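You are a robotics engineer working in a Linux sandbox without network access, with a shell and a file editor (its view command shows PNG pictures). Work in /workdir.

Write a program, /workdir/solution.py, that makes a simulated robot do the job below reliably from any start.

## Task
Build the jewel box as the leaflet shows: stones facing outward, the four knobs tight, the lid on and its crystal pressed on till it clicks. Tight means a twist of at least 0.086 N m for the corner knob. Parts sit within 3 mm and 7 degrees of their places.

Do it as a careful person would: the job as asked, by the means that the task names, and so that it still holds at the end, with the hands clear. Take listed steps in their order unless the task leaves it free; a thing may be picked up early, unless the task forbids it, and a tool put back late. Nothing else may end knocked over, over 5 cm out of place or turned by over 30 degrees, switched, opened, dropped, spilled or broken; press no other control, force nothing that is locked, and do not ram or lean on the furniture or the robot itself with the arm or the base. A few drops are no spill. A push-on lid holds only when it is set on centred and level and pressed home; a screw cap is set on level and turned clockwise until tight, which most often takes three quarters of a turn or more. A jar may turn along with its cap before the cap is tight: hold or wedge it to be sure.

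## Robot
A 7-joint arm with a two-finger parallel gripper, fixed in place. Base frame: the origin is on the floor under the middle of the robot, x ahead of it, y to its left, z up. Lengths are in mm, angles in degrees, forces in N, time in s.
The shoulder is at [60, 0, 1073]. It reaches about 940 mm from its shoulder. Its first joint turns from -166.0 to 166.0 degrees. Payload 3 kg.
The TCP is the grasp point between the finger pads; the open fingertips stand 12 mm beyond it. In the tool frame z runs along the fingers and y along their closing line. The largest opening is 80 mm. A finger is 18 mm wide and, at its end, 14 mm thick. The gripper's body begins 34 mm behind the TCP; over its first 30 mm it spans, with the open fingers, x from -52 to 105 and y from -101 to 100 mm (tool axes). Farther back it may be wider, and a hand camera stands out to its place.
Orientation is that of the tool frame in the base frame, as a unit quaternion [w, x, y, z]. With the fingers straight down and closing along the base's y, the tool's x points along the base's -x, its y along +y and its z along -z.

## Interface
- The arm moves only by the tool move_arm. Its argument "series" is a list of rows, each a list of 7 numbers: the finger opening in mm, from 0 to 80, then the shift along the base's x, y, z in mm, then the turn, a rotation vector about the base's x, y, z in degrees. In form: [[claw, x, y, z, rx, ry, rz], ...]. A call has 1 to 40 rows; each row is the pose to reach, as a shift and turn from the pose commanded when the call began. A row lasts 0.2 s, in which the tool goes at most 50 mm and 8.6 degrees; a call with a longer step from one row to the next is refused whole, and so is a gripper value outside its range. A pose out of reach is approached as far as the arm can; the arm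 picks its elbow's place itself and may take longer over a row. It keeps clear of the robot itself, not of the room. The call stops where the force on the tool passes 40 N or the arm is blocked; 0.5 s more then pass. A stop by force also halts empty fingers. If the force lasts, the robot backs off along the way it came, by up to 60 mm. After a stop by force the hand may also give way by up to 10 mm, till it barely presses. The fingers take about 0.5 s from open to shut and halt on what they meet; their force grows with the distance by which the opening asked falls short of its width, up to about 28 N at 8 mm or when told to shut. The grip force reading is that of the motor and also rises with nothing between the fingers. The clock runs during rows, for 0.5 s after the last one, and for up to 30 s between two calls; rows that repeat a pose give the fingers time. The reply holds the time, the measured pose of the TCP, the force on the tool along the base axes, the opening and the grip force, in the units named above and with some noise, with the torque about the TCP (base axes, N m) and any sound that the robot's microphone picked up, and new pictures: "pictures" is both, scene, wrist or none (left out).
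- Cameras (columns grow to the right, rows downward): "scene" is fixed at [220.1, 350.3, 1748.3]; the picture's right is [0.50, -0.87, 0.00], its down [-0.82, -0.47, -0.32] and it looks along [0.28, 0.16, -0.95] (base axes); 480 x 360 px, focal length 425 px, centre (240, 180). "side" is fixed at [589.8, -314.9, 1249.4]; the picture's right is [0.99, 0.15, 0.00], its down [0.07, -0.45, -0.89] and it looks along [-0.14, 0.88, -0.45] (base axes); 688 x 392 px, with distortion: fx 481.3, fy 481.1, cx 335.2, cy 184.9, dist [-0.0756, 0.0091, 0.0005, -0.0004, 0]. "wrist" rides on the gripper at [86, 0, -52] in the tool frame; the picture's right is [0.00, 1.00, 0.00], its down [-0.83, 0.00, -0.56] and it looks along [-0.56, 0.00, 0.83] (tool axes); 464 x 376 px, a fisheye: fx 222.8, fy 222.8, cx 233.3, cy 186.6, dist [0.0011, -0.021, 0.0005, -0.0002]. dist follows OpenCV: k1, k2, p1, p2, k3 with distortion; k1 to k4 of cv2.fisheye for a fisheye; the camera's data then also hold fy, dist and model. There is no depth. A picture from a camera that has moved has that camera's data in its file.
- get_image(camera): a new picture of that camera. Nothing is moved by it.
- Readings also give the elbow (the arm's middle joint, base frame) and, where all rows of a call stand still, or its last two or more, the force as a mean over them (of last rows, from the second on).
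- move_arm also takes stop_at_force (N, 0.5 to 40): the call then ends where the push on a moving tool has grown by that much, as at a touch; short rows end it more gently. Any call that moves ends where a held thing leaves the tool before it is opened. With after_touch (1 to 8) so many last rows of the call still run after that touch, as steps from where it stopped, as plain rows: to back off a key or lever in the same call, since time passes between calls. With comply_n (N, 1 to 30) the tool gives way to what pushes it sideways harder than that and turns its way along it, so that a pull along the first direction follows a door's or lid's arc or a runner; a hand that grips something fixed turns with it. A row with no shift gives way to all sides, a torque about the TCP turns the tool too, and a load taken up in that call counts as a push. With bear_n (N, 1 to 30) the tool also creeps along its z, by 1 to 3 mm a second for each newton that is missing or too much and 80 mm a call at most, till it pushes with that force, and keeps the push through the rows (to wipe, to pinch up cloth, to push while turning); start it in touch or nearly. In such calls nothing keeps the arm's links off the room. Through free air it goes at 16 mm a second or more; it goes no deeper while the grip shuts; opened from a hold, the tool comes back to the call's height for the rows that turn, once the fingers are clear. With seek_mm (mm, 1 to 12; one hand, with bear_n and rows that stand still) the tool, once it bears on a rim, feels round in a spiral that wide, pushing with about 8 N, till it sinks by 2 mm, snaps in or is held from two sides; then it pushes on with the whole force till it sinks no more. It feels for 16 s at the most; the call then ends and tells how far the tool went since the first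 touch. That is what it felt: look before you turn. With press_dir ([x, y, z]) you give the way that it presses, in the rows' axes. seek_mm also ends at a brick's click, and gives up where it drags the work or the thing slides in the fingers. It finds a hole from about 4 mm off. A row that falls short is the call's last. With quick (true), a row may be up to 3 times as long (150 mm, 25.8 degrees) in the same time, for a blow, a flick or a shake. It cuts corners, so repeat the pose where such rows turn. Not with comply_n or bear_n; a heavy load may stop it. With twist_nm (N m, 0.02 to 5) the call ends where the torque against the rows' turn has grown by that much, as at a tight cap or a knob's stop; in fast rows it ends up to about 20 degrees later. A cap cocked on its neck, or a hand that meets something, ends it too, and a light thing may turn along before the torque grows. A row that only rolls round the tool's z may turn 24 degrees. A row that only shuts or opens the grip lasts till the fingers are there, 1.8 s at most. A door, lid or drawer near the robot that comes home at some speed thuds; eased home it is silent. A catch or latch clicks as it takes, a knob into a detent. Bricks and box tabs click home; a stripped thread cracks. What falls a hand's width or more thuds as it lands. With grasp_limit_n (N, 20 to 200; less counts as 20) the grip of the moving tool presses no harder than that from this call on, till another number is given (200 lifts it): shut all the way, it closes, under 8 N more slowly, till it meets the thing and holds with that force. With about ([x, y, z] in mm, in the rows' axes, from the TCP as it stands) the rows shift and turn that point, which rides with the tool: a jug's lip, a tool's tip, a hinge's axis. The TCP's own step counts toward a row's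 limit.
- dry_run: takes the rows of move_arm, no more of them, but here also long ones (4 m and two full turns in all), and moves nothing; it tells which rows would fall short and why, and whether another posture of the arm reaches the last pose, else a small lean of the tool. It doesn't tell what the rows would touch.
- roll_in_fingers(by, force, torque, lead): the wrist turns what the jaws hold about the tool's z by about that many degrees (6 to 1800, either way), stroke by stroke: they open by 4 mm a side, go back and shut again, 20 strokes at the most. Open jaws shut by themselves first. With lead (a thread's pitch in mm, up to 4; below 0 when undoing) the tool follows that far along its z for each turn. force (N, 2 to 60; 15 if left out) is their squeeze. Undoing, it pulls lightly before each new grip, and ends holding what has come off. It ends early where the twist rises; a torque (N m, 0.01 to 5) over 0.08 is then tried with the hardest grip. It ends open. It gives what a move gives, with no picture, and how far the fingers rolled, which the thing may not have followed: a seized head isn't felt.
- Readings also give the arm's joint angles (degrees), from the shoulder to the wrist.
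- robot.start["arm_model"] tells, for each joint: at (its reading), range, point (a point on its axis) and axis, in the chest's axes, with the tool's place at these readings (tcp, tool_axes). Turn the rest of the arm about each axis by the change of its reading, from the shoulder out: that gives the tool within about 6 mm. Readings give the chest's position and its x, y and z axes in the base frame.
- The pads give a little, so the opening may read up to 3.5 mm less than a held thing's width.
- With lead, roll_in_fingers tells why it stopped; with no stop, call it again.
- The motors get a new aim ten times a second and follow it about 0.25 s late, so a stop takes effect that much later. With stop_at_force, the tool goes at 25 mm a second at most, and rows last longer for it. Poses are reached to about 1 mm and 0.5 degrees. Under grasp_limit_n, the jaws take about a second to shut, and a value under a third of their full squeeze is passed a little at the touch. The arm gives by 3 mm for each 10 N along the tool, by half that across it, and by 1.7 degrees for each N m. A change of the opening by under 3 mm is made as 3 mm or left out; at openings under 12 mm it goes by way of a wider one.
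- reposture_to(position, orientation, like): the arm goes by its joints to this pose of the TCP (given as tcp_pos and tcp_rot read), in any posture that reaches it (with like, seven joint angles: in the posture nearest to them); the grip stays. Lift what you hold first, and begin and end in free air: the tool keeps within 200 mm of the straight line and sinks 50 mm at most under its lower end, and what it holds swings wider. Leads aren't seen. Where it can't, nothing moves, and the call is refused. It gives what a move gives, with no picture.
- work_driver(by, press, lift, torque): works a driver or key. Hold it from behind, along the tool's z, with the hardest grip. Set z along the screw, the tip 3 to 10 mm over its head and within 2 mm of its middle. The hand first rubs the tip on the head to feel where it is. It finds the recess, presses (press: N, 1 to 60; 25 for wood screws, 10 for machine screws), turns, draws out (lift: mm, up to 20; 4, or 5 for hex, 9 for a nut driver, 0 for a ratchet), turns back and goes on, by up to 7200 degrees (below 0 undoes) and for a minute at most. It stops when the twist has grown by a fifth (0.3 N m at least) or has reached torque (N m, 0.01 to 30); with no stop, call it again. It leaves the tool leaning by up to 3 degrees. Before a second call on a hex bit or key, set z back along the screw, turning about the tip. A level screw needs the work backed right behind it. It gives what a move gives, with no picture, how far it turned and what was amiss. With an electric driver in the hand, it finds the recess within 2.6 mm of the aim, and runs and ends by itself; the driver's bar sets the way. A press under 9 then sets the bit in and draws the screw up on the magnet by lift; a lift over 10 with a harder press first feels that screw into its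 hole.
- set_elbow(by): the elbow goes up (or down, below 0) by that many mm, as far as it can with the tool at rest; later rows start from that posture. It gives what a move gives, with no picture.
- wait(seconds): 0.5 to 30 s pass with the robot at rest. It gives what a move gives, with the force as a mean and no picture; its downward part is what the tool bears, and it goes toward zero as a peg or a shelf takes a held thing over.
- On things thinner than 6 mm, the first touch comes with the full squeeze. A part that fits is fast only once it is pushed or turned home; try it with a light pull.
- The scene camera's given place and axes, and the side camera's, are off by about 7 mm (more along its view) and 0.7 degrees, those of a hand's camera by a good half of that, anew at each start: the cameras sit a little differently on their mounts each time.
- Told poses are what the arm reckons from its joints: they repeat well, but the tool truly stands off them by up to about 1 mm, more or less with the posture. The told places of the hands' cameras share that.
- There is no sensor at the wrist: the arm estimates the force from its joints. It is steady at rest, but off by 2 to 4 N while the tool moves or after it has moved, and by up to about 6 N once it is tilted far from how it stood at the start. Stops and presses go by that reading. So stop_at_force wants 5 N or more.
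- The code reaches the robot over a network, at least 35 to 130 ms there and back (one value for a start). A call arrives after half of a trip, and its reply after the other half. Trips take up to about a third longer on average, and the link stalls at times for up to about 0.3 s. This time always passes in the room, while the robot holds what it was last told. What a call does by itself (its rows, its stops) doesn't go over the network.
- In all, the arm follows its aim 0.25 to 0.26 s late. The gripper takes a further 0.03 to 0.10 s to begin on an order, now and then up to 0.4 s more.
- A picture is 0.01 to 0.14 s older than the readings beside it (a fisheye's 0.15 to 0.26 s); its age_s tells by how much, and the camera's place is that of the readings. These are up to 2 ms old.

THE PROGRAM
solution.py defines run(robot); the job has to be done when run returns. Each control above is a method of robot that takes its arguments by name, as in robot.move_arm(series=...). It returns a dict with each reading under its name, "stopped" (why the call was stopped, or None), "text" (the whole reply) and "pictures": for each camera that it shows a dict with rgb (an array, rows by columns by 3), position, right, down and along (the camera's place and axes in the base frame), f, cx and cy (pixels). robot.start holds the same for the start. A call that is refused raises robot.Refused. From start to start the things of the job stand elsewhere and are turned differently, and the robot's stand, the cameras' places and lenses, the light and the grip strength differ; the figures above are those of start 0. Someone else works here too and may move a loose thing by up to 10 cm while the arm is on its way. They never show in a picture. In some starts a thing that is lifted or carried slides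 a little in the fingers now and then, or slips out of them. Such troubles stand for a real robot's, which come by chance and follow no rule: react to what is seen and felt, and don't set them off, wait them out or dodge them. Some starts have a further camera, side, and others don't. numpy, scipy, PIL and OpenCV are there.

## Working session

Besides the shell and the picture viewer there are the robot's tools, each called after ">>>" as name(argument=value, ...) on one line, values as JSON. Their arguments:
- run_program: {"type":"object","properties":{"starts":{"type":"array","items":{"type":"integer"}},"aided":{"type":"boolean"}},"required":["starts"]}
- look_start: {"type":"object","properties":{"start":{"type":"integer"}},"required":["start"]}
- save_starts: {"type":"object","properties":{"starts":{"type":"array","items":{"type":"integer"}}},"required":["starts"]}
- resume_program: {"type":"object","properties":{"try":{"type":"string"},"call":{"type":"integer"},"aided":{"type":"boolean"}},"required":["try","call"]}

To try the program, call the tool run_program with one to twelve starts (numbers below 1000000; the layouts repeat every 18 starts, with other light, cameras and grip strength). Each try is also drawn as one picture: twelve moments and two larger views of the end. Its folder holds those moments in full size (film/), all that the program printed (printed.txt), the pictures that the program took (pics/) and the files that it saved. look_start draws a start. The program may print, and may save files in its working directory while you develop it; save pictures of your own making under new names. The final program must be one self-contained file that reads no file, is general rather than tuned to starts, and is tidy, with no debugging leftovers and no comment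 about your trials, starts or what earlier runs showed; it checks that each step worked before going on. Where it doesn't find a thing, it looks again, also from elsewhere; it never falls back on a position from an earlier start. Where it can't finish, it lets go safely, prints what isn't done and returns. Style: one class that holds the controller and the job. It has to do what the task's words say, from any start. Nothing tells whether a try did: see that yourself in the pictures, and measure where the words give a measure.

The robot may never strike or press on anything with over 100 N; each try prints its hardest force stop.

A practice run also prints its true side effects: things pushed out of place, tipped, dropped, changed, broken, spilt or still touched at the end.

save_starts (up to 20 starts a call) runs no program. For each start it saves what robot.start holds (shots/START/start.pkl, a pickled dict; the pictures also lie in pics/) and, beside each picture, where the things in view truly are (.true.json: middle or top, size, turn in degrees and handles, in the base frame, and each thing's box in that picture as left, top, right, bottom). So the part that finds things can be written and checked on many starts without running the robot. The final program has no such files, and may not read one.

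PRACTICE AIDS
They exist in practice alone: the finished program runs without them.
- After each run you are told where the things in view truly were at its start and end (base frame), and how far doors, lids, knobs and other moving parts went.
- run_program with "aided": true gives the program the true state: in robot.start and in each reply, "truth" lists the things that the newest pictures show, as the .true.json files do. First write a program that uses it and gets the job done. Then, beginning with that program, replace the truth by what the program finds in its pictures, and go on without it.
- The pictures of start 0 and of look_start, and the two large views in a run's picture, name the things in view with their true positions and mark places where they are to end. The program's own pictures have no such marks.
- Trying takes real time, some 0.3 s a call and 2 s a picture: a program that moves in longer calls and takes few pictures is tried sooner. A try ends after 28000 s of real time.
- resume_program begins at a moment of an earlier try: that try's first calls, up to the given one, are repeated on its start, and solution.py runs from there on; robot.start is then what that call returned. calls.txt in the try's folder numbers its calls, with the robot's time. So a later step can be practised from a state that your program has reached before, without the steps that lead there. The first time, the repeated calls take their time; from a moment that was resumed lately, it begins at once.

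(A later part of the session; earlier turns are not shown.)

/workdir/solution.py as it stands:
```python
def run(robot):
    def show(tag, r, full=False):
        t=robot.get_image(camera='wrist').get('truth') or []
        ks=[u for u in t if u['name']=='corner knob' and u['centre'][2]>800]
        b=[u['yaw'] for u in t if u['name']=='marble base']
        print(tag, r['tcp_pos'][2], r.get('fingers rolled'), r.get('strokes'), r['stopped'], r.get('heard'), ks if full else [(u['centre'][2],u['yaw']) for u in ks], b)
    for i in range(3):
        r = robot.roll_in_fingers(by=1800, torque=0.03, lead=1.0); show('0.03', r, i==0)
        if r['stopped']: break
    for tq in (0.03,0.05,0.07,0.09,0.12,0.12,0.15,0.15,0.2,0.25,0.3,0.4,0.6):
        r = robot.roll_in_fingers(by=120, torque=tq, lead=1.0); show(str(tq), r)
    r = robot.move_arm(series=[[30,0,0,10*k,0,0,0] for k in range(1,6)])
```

```bash
cd /workdir && cat mk.sh && cat x5.py && cat dbg.py && wc -l src/*.py
```

```text
#!/bin/sh
cat /workdir/src/*.py /workdir/dbg.py /workdir/$1 > /workdir/solution.py && python -m py_compile /workdir/solution.py
def run(robot):
    b=Debug(robot)
    try: b.resume(); b.build()
    except Exception: traceback.print_exc(file=OUT); print('CRASH')
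    b.finish()


import pickle, time, traceback
np.set_printoptions(precision=1, suppress=True, linewidth=200)
KIND={'marble base':'base','corner post':'post','top frame':'frame','jewel box lid':'lid','corner knob':'knob'}
class Debug(Builder):
    def __init__(self, robot):
        super().__init__(robot); self.log=[]; self.tag='start'; self.truth=robot.start.get('truth') or []; self.t0=time.time(); self.states=[]; self.fresh=True
    def take_reply(self, reply, resync=False):
        if reply.get('truth'): self.truth=reply['truth']
        if reply.get('heard') or (reply['stopped'] and 'as was asked' not in reply['stopped'] and 'twist' not in reply['stopped']) or 'out of reach' in reply['text']:
            self.reply=reply; self.note('!!',reply['stopped'],reply.get('heard'),reply['tcp_pos'],reply['wrist_force'],reply['joint angles'],[l for l in reply['text'].split('\n') if 'reach' in l])
        super().take_reply(reply, resync)
    def view(self):
        v=super().view(); l=self.reply
        self.log.append(dict(name=self.tag,time=l['time'],pic=dict(l['pictures']['wrist']),p=l['tcp_pos'],q=l['tcp_rot'],j=l['joint angles'],opening=l['opening'],truth=l.get('truth'),mount=self.mount,gains=self.gains,
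            mat=self.mat.pose.copy(),things=[(t.kind,t.pose.copy(),t is self.held) for t in [self.leaflet,*self.parts]],seats=[None]+[t.seat for t in self.parts]))
        return v
    def vs(self,t):
        c=[u for u in self.truth if KIND.get(u['name'],u['name'])==t.kind and np.linalg.norm(middle(t)-u['centre'])<40]
        if not c: return 'at %s tilt %.0f'%(middle(t),tilt(t))
        u=min(c,key=lambda u:np.linalg.norm(middle(t)-u['centre']))
        return '%s yaw %.1f tilt %.0f/%d'%(middle(t)-u['centre'],wrap(bearing(t.pose[:3,0])-u['yaw'],180 if t.kind in('base','frame','lid') else 360),tilt(t),u['tilt'])
    def remeasure(self,part,views):
        old=part.pose; ok=super().remeasure(part,views)
        self.note('seen',part.kind,ok,getattr(part,'score',0),'moved %.0f'%np.linalg.norm(middle(part)-apply(old,part.shape.middle)),self.vs(part))
        return ok
    def take_stock(self,n):
        self.note('STOCK',n); super().take_stock(n); self.note('stock',[p.kind for p in self.parts if p.seat is None])
    def find_base(self):
        self.note('FINDBASE'); super().find_base()
    def prepare(self):
        if not self.fresh: return
        super().prepare()
        self.note('mount',difference(self.mount,np.eye(4)),'base',self.vs(self.base),'parts',len(self.parts),'t',round(time.time()-self.t0))
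    def mount_part(self,kind,seat):
        k=[i for i,(a,b) in enumerate(STEPS) if b is seat][0]
        p=self.part_in(kind,seat)
        if not self.fresh and p and p.fast and k<self.first: return
        self.tag='%s:%d'%(kind,k); self.note('==',self.tag,'t',round(time.time()-self.t0)); self.states.append(dict(self.state(),step=k))
        super().mount_part(kind,seat)
    def note(self,*words):
        f=lambda w: '%.2f'%w if isinstance(w,(float,np.floating)) else str(np.array(w) if isinstance(w,list) else w).replace('\n',' | ')
        extra=' TRUE '+self.vs(self.held) if self.held and words[0] in ('grip','lower') and self.truth else ''
        print('%4.0f'%self.reply['time'],*map(f,words),extra,file=OUT,flush=True)
    def state(self):
        return dict(time=self.reply['time'],arm=self.arm,aim=self.aim,opening=self.opening,mount=self.mount,gains=self.gains,mat=self.mat.pose.copy(),leaflet=self.leaflet.pose,
            parts=[(p.kind,p.pose.copy(),p.seat,p.fast) for p in self.parts])
    def restore(self,s):
        for k in ('arm','aim','opening','mount','gains'): setattr(self,k,s[k])
        self.mat=make_thing('mat',s['mat']); self.leaflet=make_thing('leaflet',s['leaflet']); self.parts=[]
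        for k,T,seat,*fast in s['parts']: p=make_thing(k,T); p.seat=seat; p.fast=fast[0] if fast else seat is not None; self.parts.append(p)
        self.base=self.parts[0]; self.fresh=False; self.first=s['step']
    def resume(self):
        if self.robot.start['time']>0:
            S=pickle.load(open('/workdir/resume.pkl','rb'))
            if isinstance(S,dict): S=[dict(s,step=k) for k,s in S.items()]
            self.restore(min(S,key=lambda s:abs(s['time']-self.robot.start['time'])))
    def finish(self):
        pickle.dump(self.states,open('states.pkl','wb')); pickle.dump(self.log,open('log.pkl','wb'))
        print('time',self.reply['time'],round(time.time()-self.t0))
OUT=open('out.txt','w')
Debug.make_room=lambda self: Builder.make_room(self) if self.fresh else None
   95 src/a_geom.py
  218 src/b_shapes.py
  219 src/c_vision.py
  262 src/c_with_search.py
  106 src/d_arm.py
  100 src/e_job.py
  678 src/f_builder.py
 1678 total
```

```bash
cd /workdir && cat src/f_builder.py | head -620
```

```text
class Setback(Exception):
    """A step went wrong in a way that a fresh look and another attempt may mend."""


class Builder:
    """Drives the arm, keeps track of the parts and builds the box."""

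    def __init__(self, robot):
        self.robot, self.reply = robot, robot.start
        self.arm, self.aim = make_arm(robot.start), reported_pose(robot.start)
        self.opening = float(robot.start["opening"])
        self.mount, self.gains = np.eye(4), np.ones(3)
        self.mat = self.leaflet = self.base = self.held = self.grip = self.taken_from = None
        self.parts, self.failed, self.heard = [], [], ""

    # ------------------------------------------------------------ moving

    @property
    def tool(self):
        return reported_pose(self.reply)

    @property
    def mounted(self):
        return [part for part in self.parts if part.seat is not None]

    @property
    def loose(self):
        return [part for part in self.parts if part.seat is None and part is not self.base]

    def others(self, *left_out):
        """The things in the room, without the held one and those left out."""
        things = [self.leaflet, *self.parts]
        return [t for t in things if t and t is not self.held and not any(t is u for u in left_out)]

    def take_reply(self, reply, resync=False):
        self.reply = reply
        self.heard += str(reply.get("heard", ""))
        if resync or reply["stopped"] or "out of reach" in reply["text"]:
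            self.aim = self.tool
        if self.held:
            self.held.pose = self.tool @ self.grip
            if "left the tool" in reply["text"] or reply["opening"] < EMPTY:
                part, self.held = self.held, None
                part.pose = rested(part.kind, part.pose, self.mat)
                raise Setback(f"the {part.kind} slipped out of the fingers")

    def move(self, poses, opening=None, **options):
        """Runs the tool through the poses. Returns whether a touch, asked for in the options, ended the move."""
        self.opening = self.opening if opening is None else float(np.clip(opening, 0, 80))
        pictures = options.pop("pictures", "none")
        for first in range(0, len(poses), 20):
            batch = poses[first:first + 20]
            rows = [[self.opening, *difference(T, self.aim).tolist()] for T in batch]
            reply = self.robot.move_arm(series=rows, pictures=pictures if first + 20 >= len(poses) else "none", **options)
            self.aim = batch[-1]
            self.take_reply(reply, resync="bear_n" in options)
            if reply["stopped"] and options:
                return True
            if reply["stopped"] or "out of reach" in reply["text"]:
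                raise Setback(f"the arm stopped on its way: {reply['stopped'] or 'out of reach'}")
        return False

    def go(self, poses, opening=None, **options):
        """A move through free air that comes to rest; what the tool then stands off its aim is counted in."""
        self.move([*poses, poses[-1], poses[-1]], opening, **options)
        error, slack = difference(self.tool, self.aim), np.array([0.5, 0.5, 0.5, 0.3, 0.3, 0.3])
        self.aim = nudged(self.aim, error - np.clip(error, -slack, slack))

    def feel(self, T, force=8):
        """Goes slowly and straight to the pose. Returns whether it touched something first."""
        return self.move(glide(self.aim, T, step=5), stop_at_force=force)

    def rise(self, by):
        self.go(glide(self.aim, raised(self.aim, by), step=15))

    def set_fingers(self, opening):
        self.move([self.aim] * 2, opening)

    def hand(self, opening):
        """Boxes for the hand and what it holds, with room under that for sliding."""
        boxes = hand_boxes(opening)
        if self.held:
            points = apply(self.grip, self.held.shape.points)
            boxes = np.vstack([hand_boxes(self.reply["opening"]), [[points.min(0), points.max(0) + 6 * Z]]])
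        return boxes

    def route(self, T, roll, boxes):
        """The legs of the lowest way to the pose that stays clear of things and within reach; else the best one."""
        world, best = make_world(self.mat, self.others()), (-np.inf, None)
        wanted = min(clearance(world, end, boxes, 25) for end in (self.aim, T)) - 1
        for level in max(self.aim[2, 3], T[2, 3]) + np.array([-np.inf, 0, 30, 60, 100, 150, 200]):
            start, end = (raised(U, max(level - U[2, 3], 0)) for U in (self.aim, T))
            halfway = glide(start, end, roll, count=2)[0]
            for swerve in (0, 70, -70):
                bend = shift(*swerve * unit((halfway[:3, 3] - self.arm.points[0]) * [1, 1, 0])) @ halfway
                across = [(start, bend, roll / 2), (bend, end, roll / 2)] if swerve else [(start, end, roll)]
                legs = [(self.aim, start, 0), *across, (end, T, 0)]
                margin = min(clearance(world, U, boxes, 25) for leg in legs for U in glide(*leg, step=20)) - wanted
                if margin > best[0]:
                    passed = [U for leg in legs for U in glide(*leg)][:-1:2]
                    margin = min(margin, 0) - 4 * any(joints_for(self.arm, U, 0.3) is None for U in passed)
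                if margin > best[0]:
                    best = margin, legs
                if margin >= 0:
                    return legs
        self.note("route", best[0], wanted)
        if best[0] + wanted < 0:
            raise Setback("there is no free way for the hand")
        return best[1]

    def travel(self, T, opening=None, **options):
        """Goes from free air to free air, as directly as the things in between allow."""
        joints = joints_for(self.arm, T)
        if joints is None:
            raise Setback("the place is out of reach")
        if abs(self.reply["joint angles"][2]) > 20:
            self.take_reply(self.robot.set_elbow(by=200))
        now = self.reply["joint angles"]
        roll = (joints[0] - joints[6]) - (now[0] + 0.9 * now[2] - now[6])
        path = []
        for start, end, leg_roll in self.route(T, roll, self.hand(max(self.opening, opening or 0))):
            if np.abs(difference(start, end)).max() > 0.01 or abs(leg_roll) > 180:
                path += glide(start, end, leg_roll, 25 if end[2, 3] < start[2, 3] - 20 else 45) + [end]
        self.go(path[:-1] or [T], opening, **options)

    # ------------------------------------------------------------ looking

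    def view(self):
        """The wrist picture of the last reply."""
        view = develop(make_view(self.reply["pictures"]["wrist"]), self.gains)
        view.eye = view.told @ self.mount
        view.hand = [Record(shape=hand_shape(round(self.reply["opening"])), pose=self.tool)]
        if self.held:
            view.hand.append(make_thing(self.held.kind, self.held.pose))
        return view

    def look_from(self, poses):
        """Pictures from the poses, each raised and drawn into easier reach as far as need be."""
        world, boxes = make_world(self.mat, self.others()), self.hand(80)
        places = []
        for T in poses:
            outward = (T[:3, 3] - self.arm.points[0]) * [1, 1, 0]
            easier = unit(outward) * np.sign(550 - np.linalg.norm(outward))
            for pull, rise in sorted(lattice(range(0, 200, 20), range(0, 120, 15)), key=sum):
                U = shift(*(pull * easier + rise * Z)) @ T
                if clearance(world, U, boxes) > 18 and (joints := joints_for(self.arm, U)) is not None:
                    places.append((joints[6], U))
                    break
        views = []
        while places:
            places.sort(key=lambda place: -abs(place[0] - self.reply["joint angles"][6]))
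            self.travel(places.pop()[1], None if self.held else 80, pictures="wrist")
            views.append(self.view())
        if not views:
            raise Setback("there is no place to look from")
        return views

    def look_round(self, thing, count=3, turned=0):
        """Pictures of the thing from several sides."""
        centre = middle(thing)
        place = (*centre[:2], top_of(thing) + (40 if thing.kind == "base" else 60))
        first = bearing(centre - self.arm.points[0]) + 55 + turned
        spread = {2: (-75, 75), 3: (-120, 0, 120), 4: (-135, -45, 45, 130)}[count]
        return self.look_from([tool_pose(place, first + side) for side in spread])

    def survey(self, round_number=0):
        shots = SURVEYS[round_number % len(SURVEYS)]
        return self.look_from([self.mat.pose @ tool_pose((x, y, z), heading, 10) for x, y, z, heading in shots])

    def find_workplace(self):
        """Finds the mat and the leaflet, and takes the first survey of the table."""
        pictures = self.robot.start["pictures"]
        first = [develop(make_view(pictures[camera]), self.gains) for camera in ("scene", "wrist")]
        self.mat, score = find_mat(first)
        for side in (45, -45):
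            if score < 0.4:
                self.go(glide(self.aim, turn(Z, side) @ reported_pose(self.robot.start)), pictures="both")
                first = [develop(make_view(self.reply["pictures"][camera]), self.gains) for camera in ("scene", "wrist")]
                self.mat, score = find_mat(first)
        if score < 0.4:
            raise Setback("the mat is not to be seen")
        self.leaflet = find_leaflet(first[:1], self.mat)
        views = self.survey()
        self.gains = felt_gains(views, self.mat)
        views = [develop(view, self.gains) for view in views]
        fit(self.mat, views, (), (30, 30, 30, 0.01, 0.01, 5), (24, 18, 12, 8, 6, 4, 3, 3))
        self.leaflet = find_leaflet([first[0], *views], self.mat)
        return views

    def find_parts(self, views, kinds=SEARCH_ORDER):
        """Adds the parts of the kit that the views show and that are not known yet."""
        for kind in kinds:
            wanted = max(1, sum(kind == step for step, _ in STEPS))
            while sum(part.kind == kind for part in self.parts) < wanted:
                scene = make_scene(views, self.others())
                racks = [self.mat.pose @ shift(x, y) for x, y, half in RACKS if (half > 40) == ("long" in kind)]
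                part = (locate(kind, racks * (kind in PLATES), scene, self.mat)
                        or locate(kind, search(kind, scene, self.mat, count=3), scene, self.mat))
                if not part:
                    break
                if kind == "post":
                    outward = self.mat.pose[:3, :2] @ (apply(inverse(self.mat.pose), middle(part))[:2] / MAT_SIZE) ** 7
                    part.pose = head_toward(part, unit(outward) + 2 * Z)
                self.parts.append(part)

    def calibrate(self):
        """Measures the base, and with it how the camera sits on the hand."""
        place = (*self.base.pose[:2, 3], self.base.pose[2, 3] + 135)
        outward = bearing(self.base.pose[:3, 3] - self.arm.points[0])
        views = self.look_round(self.base, 4)
        views += self.look_from([tool_pose(place, outward + 90, pitch) @ shift(x=-pitch) for pitch in (28, -22)])
        if not self.remeasure(self.base, views):
            return False
        self.base.pose = aligned(self.base.pose, Z, Z)
        mount = fit_mount(self.mount, [self.base], views, self.others(self.base))
        shares = [edge_equations(view, self.base, self.others(self.base), 2)[3].mean() for view in views]
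        if min(shares) < 0.5 * max(shares):
            return False
        self.mount = mount
        return True

    def prepare(self):
        views = self.find_workplace()
        for attempt in range(4):
            self.parts = []
            self.find_parts(views, ["base"])
            self.base = next(iter(self.parts), None)
            if self.base and self.calibrate():
                break
            views = self.survey(attempt + 1)
        else:
            raise Setback("the base is not to be found")
        for view in views:
            view.eye = view.told @ self.mount
        self.mat.pose[2, 3] = self.base.pose[2, 3]
        fit(self.mat, views, self.others(), (9, 9, 0.01, 0.01, 0.01, 2))
        settle_leaflet(self.leaflet, views, self.mat)
        self.find_parts(views)

    def remeasure(self, part, views):
        """Finds a loose part in close views, near where it was. Returns whether its pose is now clear."""
        scene = make_scene(views, self.others(part))
        found = locate(part.kind, [part.pose], scene, self.mat)
        if not found or found.score < 0.65:
            guesses = search(part.kind, scene, self.mat, middle(part), count=2)
            found = best_of(filter(None, [found, locate(part.kind, guesses, scene, self.mat)]))
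        if not found:
            return False
        if part.kind == "post":
            fall = part.pose[:3, 2] if tilt(part) > 45 else unit((middle(found) - middle(part)) * [1, 1, 0])
            found.pose = head_toward(found, fall + 2 * Z)
        part.pose, part.score, yaw = found.pose, found.score, 0
        if part.kind == "post" and tilt(part) < 25:
            yaw = groove_turn(part, scene)
        elif part.kind.endswith("panel") and tilt(part) < 25:
            yaw = stones_turn(part, scene)
        part.pose = part.pose @ turn(Z, yaw or 0)
        return yaw is not None

    def box_at(self, T, scene):
        """The base with all that is mounted on it, fitted to a scene from a rough pose, with its likeness as score."""
        box = joined(self.base, self.mounted)
        box.pose = rested("base", T, self.mat)
        fit(box, scene.views, scene.known, LEVEL, (9, 7, 5, 4, 3, 2))
        box.score = likeness(box, scene)
        return box

    def place_base(self, T):
        self.base.pose = T
        for part in self.mounted:
            part.pose = T @ part.seat

    def check_base(self, views, trust):
        """Whether the base stands where it did; if so, its pose is moved by the trusted share to where it is seen."""
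        scene = make_scene(views, self.others(self.base, *self.mounted))
        box = joined(self.base, self.mounted)
        scores = []
        for aside in (shift(), shift(x=8), shift(x=-8), shift(y=8), shift(y=-8), turn(Z, 10), turn(Z, -10)):
            box.pose = self.base.pose @ aside
            scores.append(likeness(box, scene))
        seen = make_thing("base", self.base.pose)
        edges = fit(seen, views, self.others(self.base), (2, 2, 0.01, 0.01, 0.01, 1), (5, 3, 2, 2))
        self.note("base", scores[0], max(scores[1:]), edges, difference(seen.pose, self.base.pose)[[0, 1, 5]])
        if scores[0] < max(0.28, max(scores) - 0.03) or edges < 0.17 or distance(seen.pose, self.base.pose) > 3:
            return False
        self.place_base(nudged(self.base.pose, trust * difference(seen.pose, self.base.pose)))
        return True

    def find_base(self):
        """Finds the base again after it has been moved."""
        for attempt in range(3):
            views = self.survey(attempt - 1) if attempt else self.look_round(self.base)
            scene = make_scene(views, self.others(self.base, *self.mounted))
< truncated lines 296-356 >
...self.effort(goal, target @ T @ G, width + 9)) < best[0]:
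                    best = total, (G, T)
        self.note("plan", best[0])
        return best[1]

    def free_places(self, part):
        """Poses on the mat at which a part can be set down, the roomiest first."""
        if part.kind in PLATES:
            racks = [self.mat.pose @ shift(x, y) for x, y, half in RACKS if (half > 40) == ("long" in part.kind)]
            return [T for T in racks if all(distance(T, other.pose) > 30 for other in self.parts)]
        cloud = make_world(self.mat, self.others(part)).cloud[::3]
        cloud = cloud[cloud[:, 2] > self.mat.pose[2, 3] + 2]
        radius = np.hypot(*part.shape.size[:2]) / 2 if part.kind != "post" else 30
        half = MAT_SIZE / 2 - radius - 8
        spots = apply(self.mat.pose, lattice(spaced(-half[0], half[0], 15), spaced(-half[1], half[1], 15), [0]))
        gaps = [cKDTree(cloud[cloud[:, 2] > self.mat.pose[2, 3] + height, :2]).query(spots[:, :2])[0] for height in (0, 30)]
        reach = np.linalg.norm((spots - self.arm.points[0])[:, :2], axis=1)
        merit = np.minimum(gaps[0], 50) + np.minimum(gaps[1], 130) / 2 - np.maximum(np.abs(reach - 560) - 110, 0) / 2
        places = []
        for k in np.argsort(-merit):
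            if gaps[0][k] > radius + 8 and all(np.linalg.norm(spots[k] - T[:3, 3]) > 40 for T in places):
                places.append(pose(spots[k]))
        return places[:10]

    def plan_regrasp(self, part):
        """The tool's poses for taking the part and for setting it down, better turned or better placed; or None."""
        width, best = WIDTHS[part.kind], (np.inf, None)
        source, goal = make_world(self.mat, self.others()), make_world(self.mat, self.others(part))
        places, tried = self.free_places(part), []
        for T, swing, cost in sorted(regrasps(part, self.mat), key=lambda option: option[2]):
            if cost >= best[0] or tried.count(swing == 0) > 6:
                continue
            grip = inverse(T) @ part.pose
            turned = T @ turn(Y, swing) @ grip
            if not swing and tilt(part) < 20:
                turned = aligned(turned, Z, Z)
            turned = turn(Z, -bearing(turned[:3, 0]) * (part.kind in PLATES)) @ turned
            turned = shift(*-apply(turned, part.shape.middle)) @ turned
            resting = -apply(turned, part.shape.points)[:, 2].min()
            height = max(resting, 1.5 - hand_corners(turned @ inverse(grip), hand_boxes(width + 14))[:, 2].min())
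            if height > resting + 5 or (cost := cost + self.effort(source, T, width + 14)) >= best[0]:
                continue
            tried.append(swing == 0)
            for (rank, place), yaw in itertools.product(enumerate(places), range(0, 360, 180 if part.kind in PLATES else 30)):
                U = place @ flat(0, 0, height, yaw) @ turned @ inverse(grip)
                again = tool_pose(U[:3, 3], heading_of(U) + 180)
                if cost + rank / 5 >= best[0] or turned[2, 2] < 0.5 and joints_for(self.arm, again, 1.5) is None:
                    continue
                if (total := cost + rank / 5 + self.effort(goal, U, width + 9)) < best[0]:
                    best = total, (T, U)
                    self.last = swing
        self.note("regrasp", best[0], tilt(part), self.last if best[1] else None)
        return best[1]

    def pick(self, part, T):
        """Takes the part with the tool at the pose, and lifts it clear of its neighbours."""
        width = WIDTHS[part.kind]
        self.travel(raised(T, max(top_of(part) + 30 - T[2, 3], 30)), width + 14, pictures="wrist")
        scene = make_scene([self.view()], self.others(part))
        check = scored(part.kind, part.pose, scene, (2, 2, 0.01, 0.01, 0.01, 2), (4, 3, 2))
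        self.note("pre", check.score, exposure(part, scene), difference(check.pose, part.pose)[[0, 1, 5]])
        if exposure(part, scene) > 0.6 and (check.score < 0.25 or distance(check.pose, part.pose) > 3):
            raise Setback(f"the {part.kind} is no longer where it was seen")
        if self.feel(T, 10):
            if distance(self.tool, T) > 5:
                self.failed.append(T)
                raise Setback(f"the fingers met something on the way to the {part.kind}")
            self.rise(1.5)
        self.set_fingers(0)
        if not max(width - 3.5, EMPTY) < self.reply["opening"] < width + 2.5:
            self.failed.append(T)
            raise Setback(f"the fingers did not close properly on the {part.kind}")
        along = (inverse(self.tool) @ T)[:3, 3] * [part.kind in ("post", "frame", *PLATES), 0, 1]
        self.held, self.grip, self.taken_from = part, shift(*along) @ inverse(T) @ part.pose, T
        self.go(glide(self.aim, raised(self.aim, 20), step=7) + glide(raised(self.aim, 20), raised(self.aim, 70), step=20))

    def measure_slide(self):
        """Corrects the grip by how far the held part has slid down between the pads, as the last picture shows it."""
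        part, view = self.held, self.view()
        view.hand = view.hand[:1]
        scene = make_scene([view], self.others())
        drops = np.arange(0, 22.0)
        scores = np.array([scored(part.kind, raised(part.pose, -drop), scene).score for drop in drops])
        self.note("grip", drops[scores.argmax()], scores[0], scores.max())
        if part.kind not in PLATES and scores.max() > scores[0] + 0.04:
            part.pose = raised(part.pose, -drops[scores.argmax()])
            self.grip = inverse(self.tool) @ part.pose

    def let_go(self):
        part, self.held = self.held, None
        self.set_fingers(WIDTHS[part.kind] + 9)
        self.rise(max(top_of(part) + 35 - self.aim[2, 3], 35))

    def set_down(self, T):
        """Sets the held part down with the tool at the pose, or higher where it touches sooner."""
        self.travel(raised(T, 70 if T is self.taken_from else 45))
        self.feel(T, 6)
        self.let_go()

    def regrasp(self, part):
        """Sets the part down upright, or nearer to that, or where it is easier to take; else moves a neighbour away."""
        neighbours = [p for p in self.loose if p.kind in ("post", "lid", *GEMS) and 0 < distance(p.pose, part.pose) < 150]
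        for thing in [part, *sorted(neighbours, key=lambda p: distance(p.pose, part.pose))]:
            if (thing is part or self.remeasure(thing, self.look_round(thing))) and (plan := self.plan_regrasp(thing)):
                self.pick(thing, plan[0])
                return self.set_down(plan[1])
        part.snags += 1
        raise Setback(f"there is no way to take the {part.kind}")

    def shut_in(self, part):
        """Whether the box will have grown too close round a loose part by the time that its turn comes."""
        last = max(k for k, (kind, _) in enumerate(STEPS) if kind == part.kind)
        box = [make_thing(kind, self.base.pose @ seat) for kind, seat in STEPS[:last]]
        world = make_world(self.mat, [self.leaflet, self.base, *box])
        return all(room(world, T, WIDTHS[part.kind] + 14, 3) < 3 for T, _, _ in regrasps(part, self.mat))

    def make_room(self):
        """Moves parts into the open that could no longer be taken once the box has grown."""
        for part in self.loose:
            if part.kind in ("post", "lid", *GEMS) and distance(part.pose, self.base.pose) < 180 and self.shut_in(part):
                self.note("shut in", part.kind)
                if self.remeasure(part, self.look_round(part)) and self.shut_in(part) and self.plan_regrasp(part):
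                    self.regrasp(part)

    def free_hand(self):
        """Brings the hand into free air, and puts what it holds back where it came from."""
        self.aim = self.tool
        if not self.held and self.opening == 0:
            self.set_fingers(self.reply["opening"] + 10)
        self.rise(np.clip(self.mat.pose[2, 3] + 190 - self.aim[2, 3], 5, 70))
        if self.held:
            self.set_down(self.taken_from)

    # ------------------------------------------------------------ mounting

    def carry_to(self, seat):
        """Brings the held part over its seat, with the grip and the base measured afresh."""
        height = max(map(top_of, [self.base, *self.mounted])) + 28 - (self.base.pose @ seat)[2, 3]
        for _ in range(2):
            self.travel(raised(self.base.pose @ seat, height) @ inverse(self.grip), pictures="wrist")
            self.measure_slide()
            if self.check_base([self.view()], 0.3):
                return self.go([raised(self.base.pose @ seat, height) @ inverse(self.grip)])
            self.find_base()
        raise Setback("the base does not stay in its place")

    def lower(self, seat):
        """Lowers the held part until it bears on something. Returns how far it is then short of its seat."""
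        level = (self.base.pose @ seat)[2, 3]
        self.feel(raised(self.aim, level - 8 - self.held.pose[2, 3]))
        if self.held.pose[2, 3] - level > SEATED + RIDE.get(self.held.kind, 0) and self.held.kind not in PLATES:
            self.move([self.aim], pictures="wrist")
            self.measure_slide()
        self.note("lower", self.held.pose[2, 3] - level, difference(self.held.pose, self.base.pose @ seat)[[0, 1, 5]], self.reply["wrist_force"])
        return self.held.pose[2, 3] - level

    def insert(self, seat):
        """Lowers the held part into its seat, feeling round for the way where it stands on a rim."""
        gap, before, enough = self.lower(seat), np.inf, SEATED + RIDE.get(self.held.kind, 0)
        while enough < gap < before - 2:
            self.move([self.aim] * 3, bear_n=9, seek_mm=4, press_dir=[0, 0, -1])
            self.note("seek", self.reply["text"][-400:])
            gap, before = self.lower(seat), gap
        if gap > (22 if self.held.kind in PLATES else enough):
            raise Setback(f"the {self.held.kind} does not go into its place")
        return gap

    def probe(self, part, T):
        """How far over its seat a plate stands, felt on its top edge with the shut fingers of a tool turned like T."""
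        touch = raised(T, top_of(part) - hand_corners(T, hand_boxes(0))[:, 2].min())
        self.go(glide(self.aim, raised(touch, 28)), 0)
        self.feel(raised(touch, -5))
        height = self.tool[2, 3] - touch[2, 3]
        self.rise(40)
        self.note("probe", height)
        return height

    def roll(self, degrees, torque):
        """Turns the knob between the fingers. Returns whether it got as stiff as the torque."""
        self.opening = WIDTHS["knob"] + 10
        self.take_reply(self.robot.roll_in_fingers(by=degrees, torque=torque, lead=np.sign(degrees) * 1.0), resync=True)
        self.note("roll", self.reply.get("fingers rolled"), self.reply["stopped"], self.tool[2, 3], self.heard[-30:])
        return "torque" in (self.reply["stopped"] or "")

    def knob_height(self, knob):
        """Looks how far over its seat the knob between the open fingers sits on its rod; None if it is not there."""
        self.move([self.aim] * 2, pictures="wrist")
        scene = make_scene([self.view()], self.others(knob))
        best = best_of([scored("knob", raised(knob.pose, by), scene, (1, 1, 3, 0.01, 0.01, 0.01), (3, 2, 2)) for by in (0, 5)])
        self.note("height", best.score, best.pose[2, 3] - knob.pose[2, 3])
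        return best.pose[2, 3] - knob.pose[2, 3] if best.score > 0.45 else None

    def tighten(self, knob):
        """Screws down a knob that sits on its rod until the twist shows it tight, twice over."""
        def grip_pose(height):
            return pinch(apply(knob.pose, (0, 0, 12 + height)), heading_of(self.aim))

        if distance(self.aim, grip_pose(0)) > 30:
            outward = bearing(knob.pose[:3, 3] - self.arm.points[0])
            self.travel(pinch(apply(knob.pose, (0, 0, 55)), outward + 45), WIDTHS["knob"] + 12)
            self.feel(grip_pose(RIDE["knob"]))
        for _ in range(5):
            height = self.knob_height(knob)
            if height is None:
                knob.seat = None
                raise Setback("the knob is not on its rod")
            self.feel(grip_pose(np.clip(height - 1, 0, RIDE["knob"])))
            if self.roll(1800, KNOB_TWIST) and self.roll(90, KNOB_TWIST):
                height = self.knob_height(knob)
                if height is not None and height < 3.5:
                    knob.fast = True
                    return self.rise(50)
                self.roll(-400, 2 * KNOB_TWIST)
        raise Setback("the knob does not get tight")

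    def press(self, crystal):
        """Presses on the crystal's top with shut fingers, harder each time, until it clicks."""
        outward = bearing(crystal.pose[:3, 3] - self.arm.points[0])
        touch = tool_pose((*crystal.pose[:2, 3], top_of(crystal) + 12), outward + 45)
        self.travel(raised(touch, 30), 0)
        self.feel(raised(touch, -5), 6)
        for force in (20, 26, 32):
            pressed = self.aim
            self.move(glide(pressed, raised(pressed, -14), step=0.7), stop_at_force=force)
            self.go(glide(self.aim, pressed, step=5))
            if "snap" in self.heard:
                break
        self.rise(50)

    def verify(self, part, sure):
        """Looks at a part that has been put in; sure tells that it was felt to be down in its seat."""
        views = self.look_round(self.base, 2)
        if not self.check_base(views, 0.4):
            self.find_base()
            views = self.look_round(self.base, 2)
        scene = make_scene(views, self.others(part))
        found = scored(part.kind, part.pose, scene, (2, 2, 4, 1, 1, 2), (4, 3, 2, 2))
        wrong_way = (groove_turn(part, scene) if part.kind == "post" else
                     stones_turn(part, scene) if part.kind.endswith("panel") else 0)
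        self.note("verify", sure, found.score, difference(found.pose, part.pose), wrong_way)
        if not sure or wrong_way or found.score < (0.15 if part.kind in PLATES else 0.35):
            part.pose, part.seat = found.pose @ turn(Z, wrong_way or 0), None
            raise Setback(f"the {part.kind} does not sit as it should")

    def bring(self, kind, seat):
        """Takes a part of the kind and puts it into the seat. Returns it and whether it was felt to be down."""
        for _ in range(6):
            part = self.fetch(kind)
            plan = self.plan_install(part, self.base.pose @ seat) if tilt(part) < 20 else None
            if plan:
                break
            self.regrasp(part)
        else:
            raise Setback(f"the {kind} does not come to stand")
        grasp, seat = plan[0], seat @ plan[1]
        self.pick(part, part.pose @ grasp)
        self.carry_to(seat)
        self.heard = ""
        gap = self.insert(seat)
        if kind == "crystal":
            self.move([self.aim] * 8, bear_n=30)
            self.note("press", self.held.pose[2, 3] - (self.base.pose @ seat)[2, 3], self.heard)
        if kind == "knob":
            self.held = None
        else:
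```

```bash
cd /workdir && sed -n 294,360p src/f_builder.py; echo ......; sed -n 618,680p src/f_builder.py; cat src/e_job.py; sh mk.sh x5.py; echo built
```

```text
            views = self.survey(attempt - 1) if attempt else self.look_round(self.base)
            scene = make_scene(views, self.others(self.base, *self.mounted))
            rim_level = make_thing("mat", raised(self.mat.pose, FLOOR + POST_HEIGHT))
            guesses = [self.base.pose, *search("base", scene, self.mat, count=2), *search("frame", scene, rim_level, count=2)]
            boxes = [self.box_at(T @ turn(Z, yaw), scene) for T in guesses for yaw in (0, 180)]
            box = max(boxes, key=lambda box: box.score + 0.01 * (box.pose[:3, 0] @ self.base.pose[:3, 0]))
            if box.score > 0.4:
                self.place_base(box.pose)
                if self.check_base(self.look_round(self.base), 1):
                    return
        raise Setback("the base is not to be found")

    def take_stock(self, round_number):
        """Surveys the table, forgets the loose parts that are no longer where they were, and finds missing ones."""
        views = self.survey(round_number)
        if not self.check_base(views, 0):
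            self.find_base()
        for part in self.loose:
            scene = make_scene(views, self.others(part))
            if part is not self.held and exposure(part, scene) > 0.3 and likeness(part, scene) < 0.2:
                self.forget(part)
        self.find_parts(views)

    def forget(self, part):
        self.parts = [other for other in self.parts if other is not part]

    def fetch(self, kind):
        """A loose part of the kind, freshly measured from close by."""
        for round_number in range(4):
            loose = [part for part in self.loose if part.kind == kind]
            if loose:
                part = min(loose, key=lambda p: (p.snags, tilt(p) > 20, distance(p.pose, self.base.pose)))
                if any(self.remeasure(part, self.look_round(part, 3, turned)) for turned in (0, 50)):
                    return part
                self.forget(part)
            self.take_stock(round_number)
        raise Setback(f"no {kind} is to be found")

    def note(self, *words):
        pass

    # ------------------------------------------------------------ handling

    def effort(self, world, T, opening):
        """A cost for having the hand at a pose; infinite where it is out of reach or would touch something."""
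        if any(np.abs(difference(T, U)).max() < 4 for U in self.failed):
            return np.inf
        gap = room(world, T, opening, 1.0)
        postures = [joints_for(self.arm, U) for U in (T, raised(T, 70))] if gap >= 1.0 else [None]
        if any(joints is None for joints in postures):
            return np.inf
        return max(map(strain, postures)) + 2 * max(0, 4 - gap) + 0.1 * (8 - gap)

    def plan_install(self, part, target):
        """The grasp and the part's pose at its seat that are easiest together, or None."""
        width, best = WIDTHS[part.kind], (np.inf, None)
        source = make_world(self.mat, self.others())
        goal = make_world(self.mat, self.others(part))
        for G, cost in sorted(grasps(part.kind), key=lambda option: option[1]):
            if cost < best[0]:
                cost += self.effort(source, part.pose @ G, width + 14)
            for T in equal_turns(part.kind):
                if cost < best[0] and (total := cost + self.effort(goal, target @ T @ G, width + 9)) < best[0]:
                    best = total, (G, T)
        self.note("plan", best[0])
        return best[1]

......
        if kind == "knob":
            self.held = None
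        else:
            self.let_go()
        part.seat, part.pose, part.fast = seat, self.base.pose @ seat, kind not in GEMS
        if kind == "knob":
            self.roll(150, KNOB_TWIST)
        return part, kind not in PLATES or gap < SEATED or abs(self.probe(part, part.pose @ grasp)) < SEATED

    def part_in(self, kind, seat):
        return next((part for part in self.mounted if part.kind == kind and distance(part.seat, seat) < 1), None)

    def mount_part(self, kind, seat):
        """One step of the leaflet, taken up from wherever it has got to."""
        part, sure = self.part_in(kind, seat), True
        if not part:
            part, sure = self.bring(kind, seat)
        if kind == "knob" and not part.fast:
            self.tighten(part)
        self.verify(part, sure)
        if kind == "crystal":
            if "snap" not in self.heard:
                self.press(part)
                self.verify(part, True)
            if "snap" not in self.heard:
                raise Setback("the crystal does not click")
            part.fast = True

    def persist(self, action, *arguments):
        """Tries the action until it goes through, with the hand freed after each setback."""
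        for attempt in range(ATTEMPTS):
            try:
                if attempt and self.mat:
                    self.free_hand()
                return action(*arguments)
            except (Setback, self.robot.Refused) as setback:
                self.note("SETBACK", setback, self.reply["tcp_pos"], self.reply["joint angles"], self.reply["text"][-200:])
                print(f"Setback: {setback}.")
        raise Setback("too many setbacks")

    def build(self):
        try:
            self.persist(self.prepare)
            self.persist(self.make_room)
            for kind, seat in STEPS:
                self.persist(self.mount_part, kind, seat)
            self.persist(self.rise, 80)
            print("The jewel box is built.")
        except Setback:
            left = [kind for kind, seat in STEPS if not ((part := self.part_in(kind, seat)) and part.fast)]
            print("Not done: " + ", ".join(left) + ".")
            self.give_up()

    def give_up(self):
        """Lets go of what is held, as gently as it still can, and lifts the hand."""
        try:
            self.persist(self.free_hand)
        except Setback:
            if self.held:
                self.feel(raised(self.aim, self.mat.pose[2, 3] - self.aim[2, 3]), 6)
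                self.let_go()


# ---------------------------------------------------------------- the job

STEPS = ([("post", flat(x, y, FLOOR, 180 + 90 * k)) for k, (x, y) in enumerate(RODS)]
         + [("long panel", flat(0, -41, FLOOR, 0)), ("long panel", flat(0, 41, FLOOR, 180)),
            ("short panel", flat(56, 0, FLOOR, 90)), ("short panel", flat(-56, 0, FLOOR, -90)),
            ("long divider", flat(0, 0, FLOOR, 0)), ("short divider", flat(0, 0, FLOOR, 90)),
            ("frame", flat(0, 0, FLOOR + POST_HEIGHT, 0))]
         + [("knob", flat(x, y, FRAME_TOP, 0)) for x, y in RODS]
         + [("lid", flat(0, 0, FRAME_TOP - 4, 0)), ("crystal", flat(0, 0, FRAME_TOP + 17, 0))])
SEARCH_ORDER = ["base", "frame", "lid", *PLATES, "post", *GEMS]
SURVEYS = [[(-240, -120, 240, 90), (0, -40, 240, 90), (240, -70, 240, 90), (200, 20, 220, 170), (-200, 20, 220, 10),
            (20, -80, 220, 265)],
           [(-300, 10, 200, 110), (-110, 20, 200, 70), (110, 20, 200, 110), (330, 10, 200, 70), (300, -130, 200, 180),
            (60, -150, 200, 200), (-60, -150, 200, -20), (-280, -130, 200, 0)]]

WIDTHS = {"post": 20, "long panel": 4, "short panel": 4, "long divider": 3, "short divider": 3, "frame": 19.5,
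          "knob": 18.6, "lid": 17.5, "crystal": 21.3}
PAD = 3.5  # from the TCP to the middle of the pads, along the fingers
EMPTY = 1.2  # shut fingers that read less hold nothing
SEATED = 2.5  # a part that stops no farther over its seat is down
RIDE = {"knob": 6.0}  # how far over its seat a part stands before its thread takes
KNOB_TWIST = 0.12  # N m, well over the 0.086 that counts as tight
ATTEMPTS = 6


def pinch(point, heading, pitch=0.0):
    """The tool's pose with the middle of the pads at the point."""
    return tool_pose(point, heading, pitch) @ shift(z=-PAD)


def grasps(kind):
    """Tool poses in the axes of an upright part, each with a cost; deep, central and straight is cheapest."""
    if kind == "frame":
        rails = [((0, side * 41.25, 3.5), heading, 0) for side in (1, -1) for heading in (0, 180)]
        rails += [((side * 56.25, 0, 3.5), heading, 3) for side in (1, -1) for heading in (90, -90)]
        return [(raised(pinch(point, heading), by), cost + by) for point, heading, cost in rails for by in (0, 5.5)]
    if kind in GEMS:
        return [(pinch((0, 0, 11.5), heading), 0) for heading in range(0, 360, 15)]
    if kind == "lid":
        options = lattice([0], [9], range(0, 360, 30), [0, -12, 12])
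    elif kind == "post":
        options = lattice([0], [17, 12], range(0, 360, 90), [0, -12, 12, -24, 24])
    else:
        options = lattice([0, -14, 14, -24, 24], [16, 11], [0, 180], range(-40, 41, 10))
    top = SHAPES[kind].size[2]
    return [(pinch((x, 0, top - depth), heading, pitch), abs(x) / 10 + abs(pitch) / 6 + (17 - depth) / 4)
            for x, depth, heading, pitch in options]


def regrasps(part, mat):
    """Ways to take a part that can't go in as it lies: tool pose, turn about the closing line, cost."""
    kind, axis, lean = part.kind, part.pose[:3, 2], tilt(part)
    if kind not in GEMS and (lean < 20 or kind != "post"):
        return [(part.pose @ G, 0, cost) for G, cost in grasps(kind) if lean < 20]
    first = bearing(axis if 20 < lean < 170 else mat.pose[:3, 0])
    headings, offsets = (range(0, 360, 15), (0, -4, 4)) if kind in GEMS else ((0, 180), (14, 0, -12))
    options = []
    for heading, pitch, along in lattice(headings, (0, -14, -29, 14, 27, 38, 47), offsets):
        ahead = turn(Z, first + heading * (kind in GEMS))[:3, 0]
        T = pinch(middle(part) + along * ahead + Z * (kind in GEMS), first + heading, pitch)
        lowest = hand_corners(T, hand_boxes(WIDTHS[kind] + 14))[:, 2].min()
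        for lift in {max(0, level + 1.5 - lowest) for level in (mat.pose[2, 3], float(ground(mat, middle(part))))}:
            if lift < 8:
                cost = lift + abs(along - offsets[0]) / 3
                options.append((raised(T, lift), 0, cost + 25 * (lean > 20) + abs(pitch) / 10))
                if lean > 170 or lean > 20 and heading % 180 == 0:
                    options += [(raised(T, lift), swing, cost + more) for swing, more in swings(part, T, pitch)]
    return options


def swings(part, T, pitch):
    """Turns about the closing line that stand a part up, or lay a knob that is on its head on its side; with costs."""
    axis, lean = part.pose[:3, 2], tilt(part)
    needed = np.degrees(np.arctan2(np.cross(axis, Z) @ T[:3, 1], axis[2]))
    if part.kind == "post":
        return [(needed, 0)]
    wanted = np.array([1, -1] if lean > 170 else [np.sign(needed)]) * (abs(needed) - 85 * (lean > 104))
    possible = np.clip(wanted, -29 - pitch, 47 - pitch)
    return [(swing, missing / 2) for swing, missing in zip(possible, np.abs(wanted - possible)) if missing < 26]


def head_toward(post, direction):
    """The pose of a post, whose two ends look alike, with its head at the end that points in the direction."""
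    return post.pose if post.pose[:3, 2] @ direction >= 0 else post.pose @ shift(z=POST_HEIGHT) @ turn(unit(X + Y), 180)


def equal_turns(kind):
    """Turns about its own upright axis after which a part is the same."""
    step = 45 if kind in GEMS else 360 if kind == "post" or "panel" in kind else 180
    return [turn(Z, yaw) for yaw in range(0, 360, step)]


def misfit(thing, target):
    """How far the part's middle is from where it would be at the target, and by what angle it is turned from it."""
    off = np.linalg.norm(middle(thing) - apply(target, thing.shape.middle))
    if thing.kind in GEMS:
        return off, angle_between(thing.pose[:3, 2], target[:3, 2])
    return off, min(np.linalg.norm(difference(thing.pose, target @ T)[3:]) for T in equal_turns(thing.kind))
built
```

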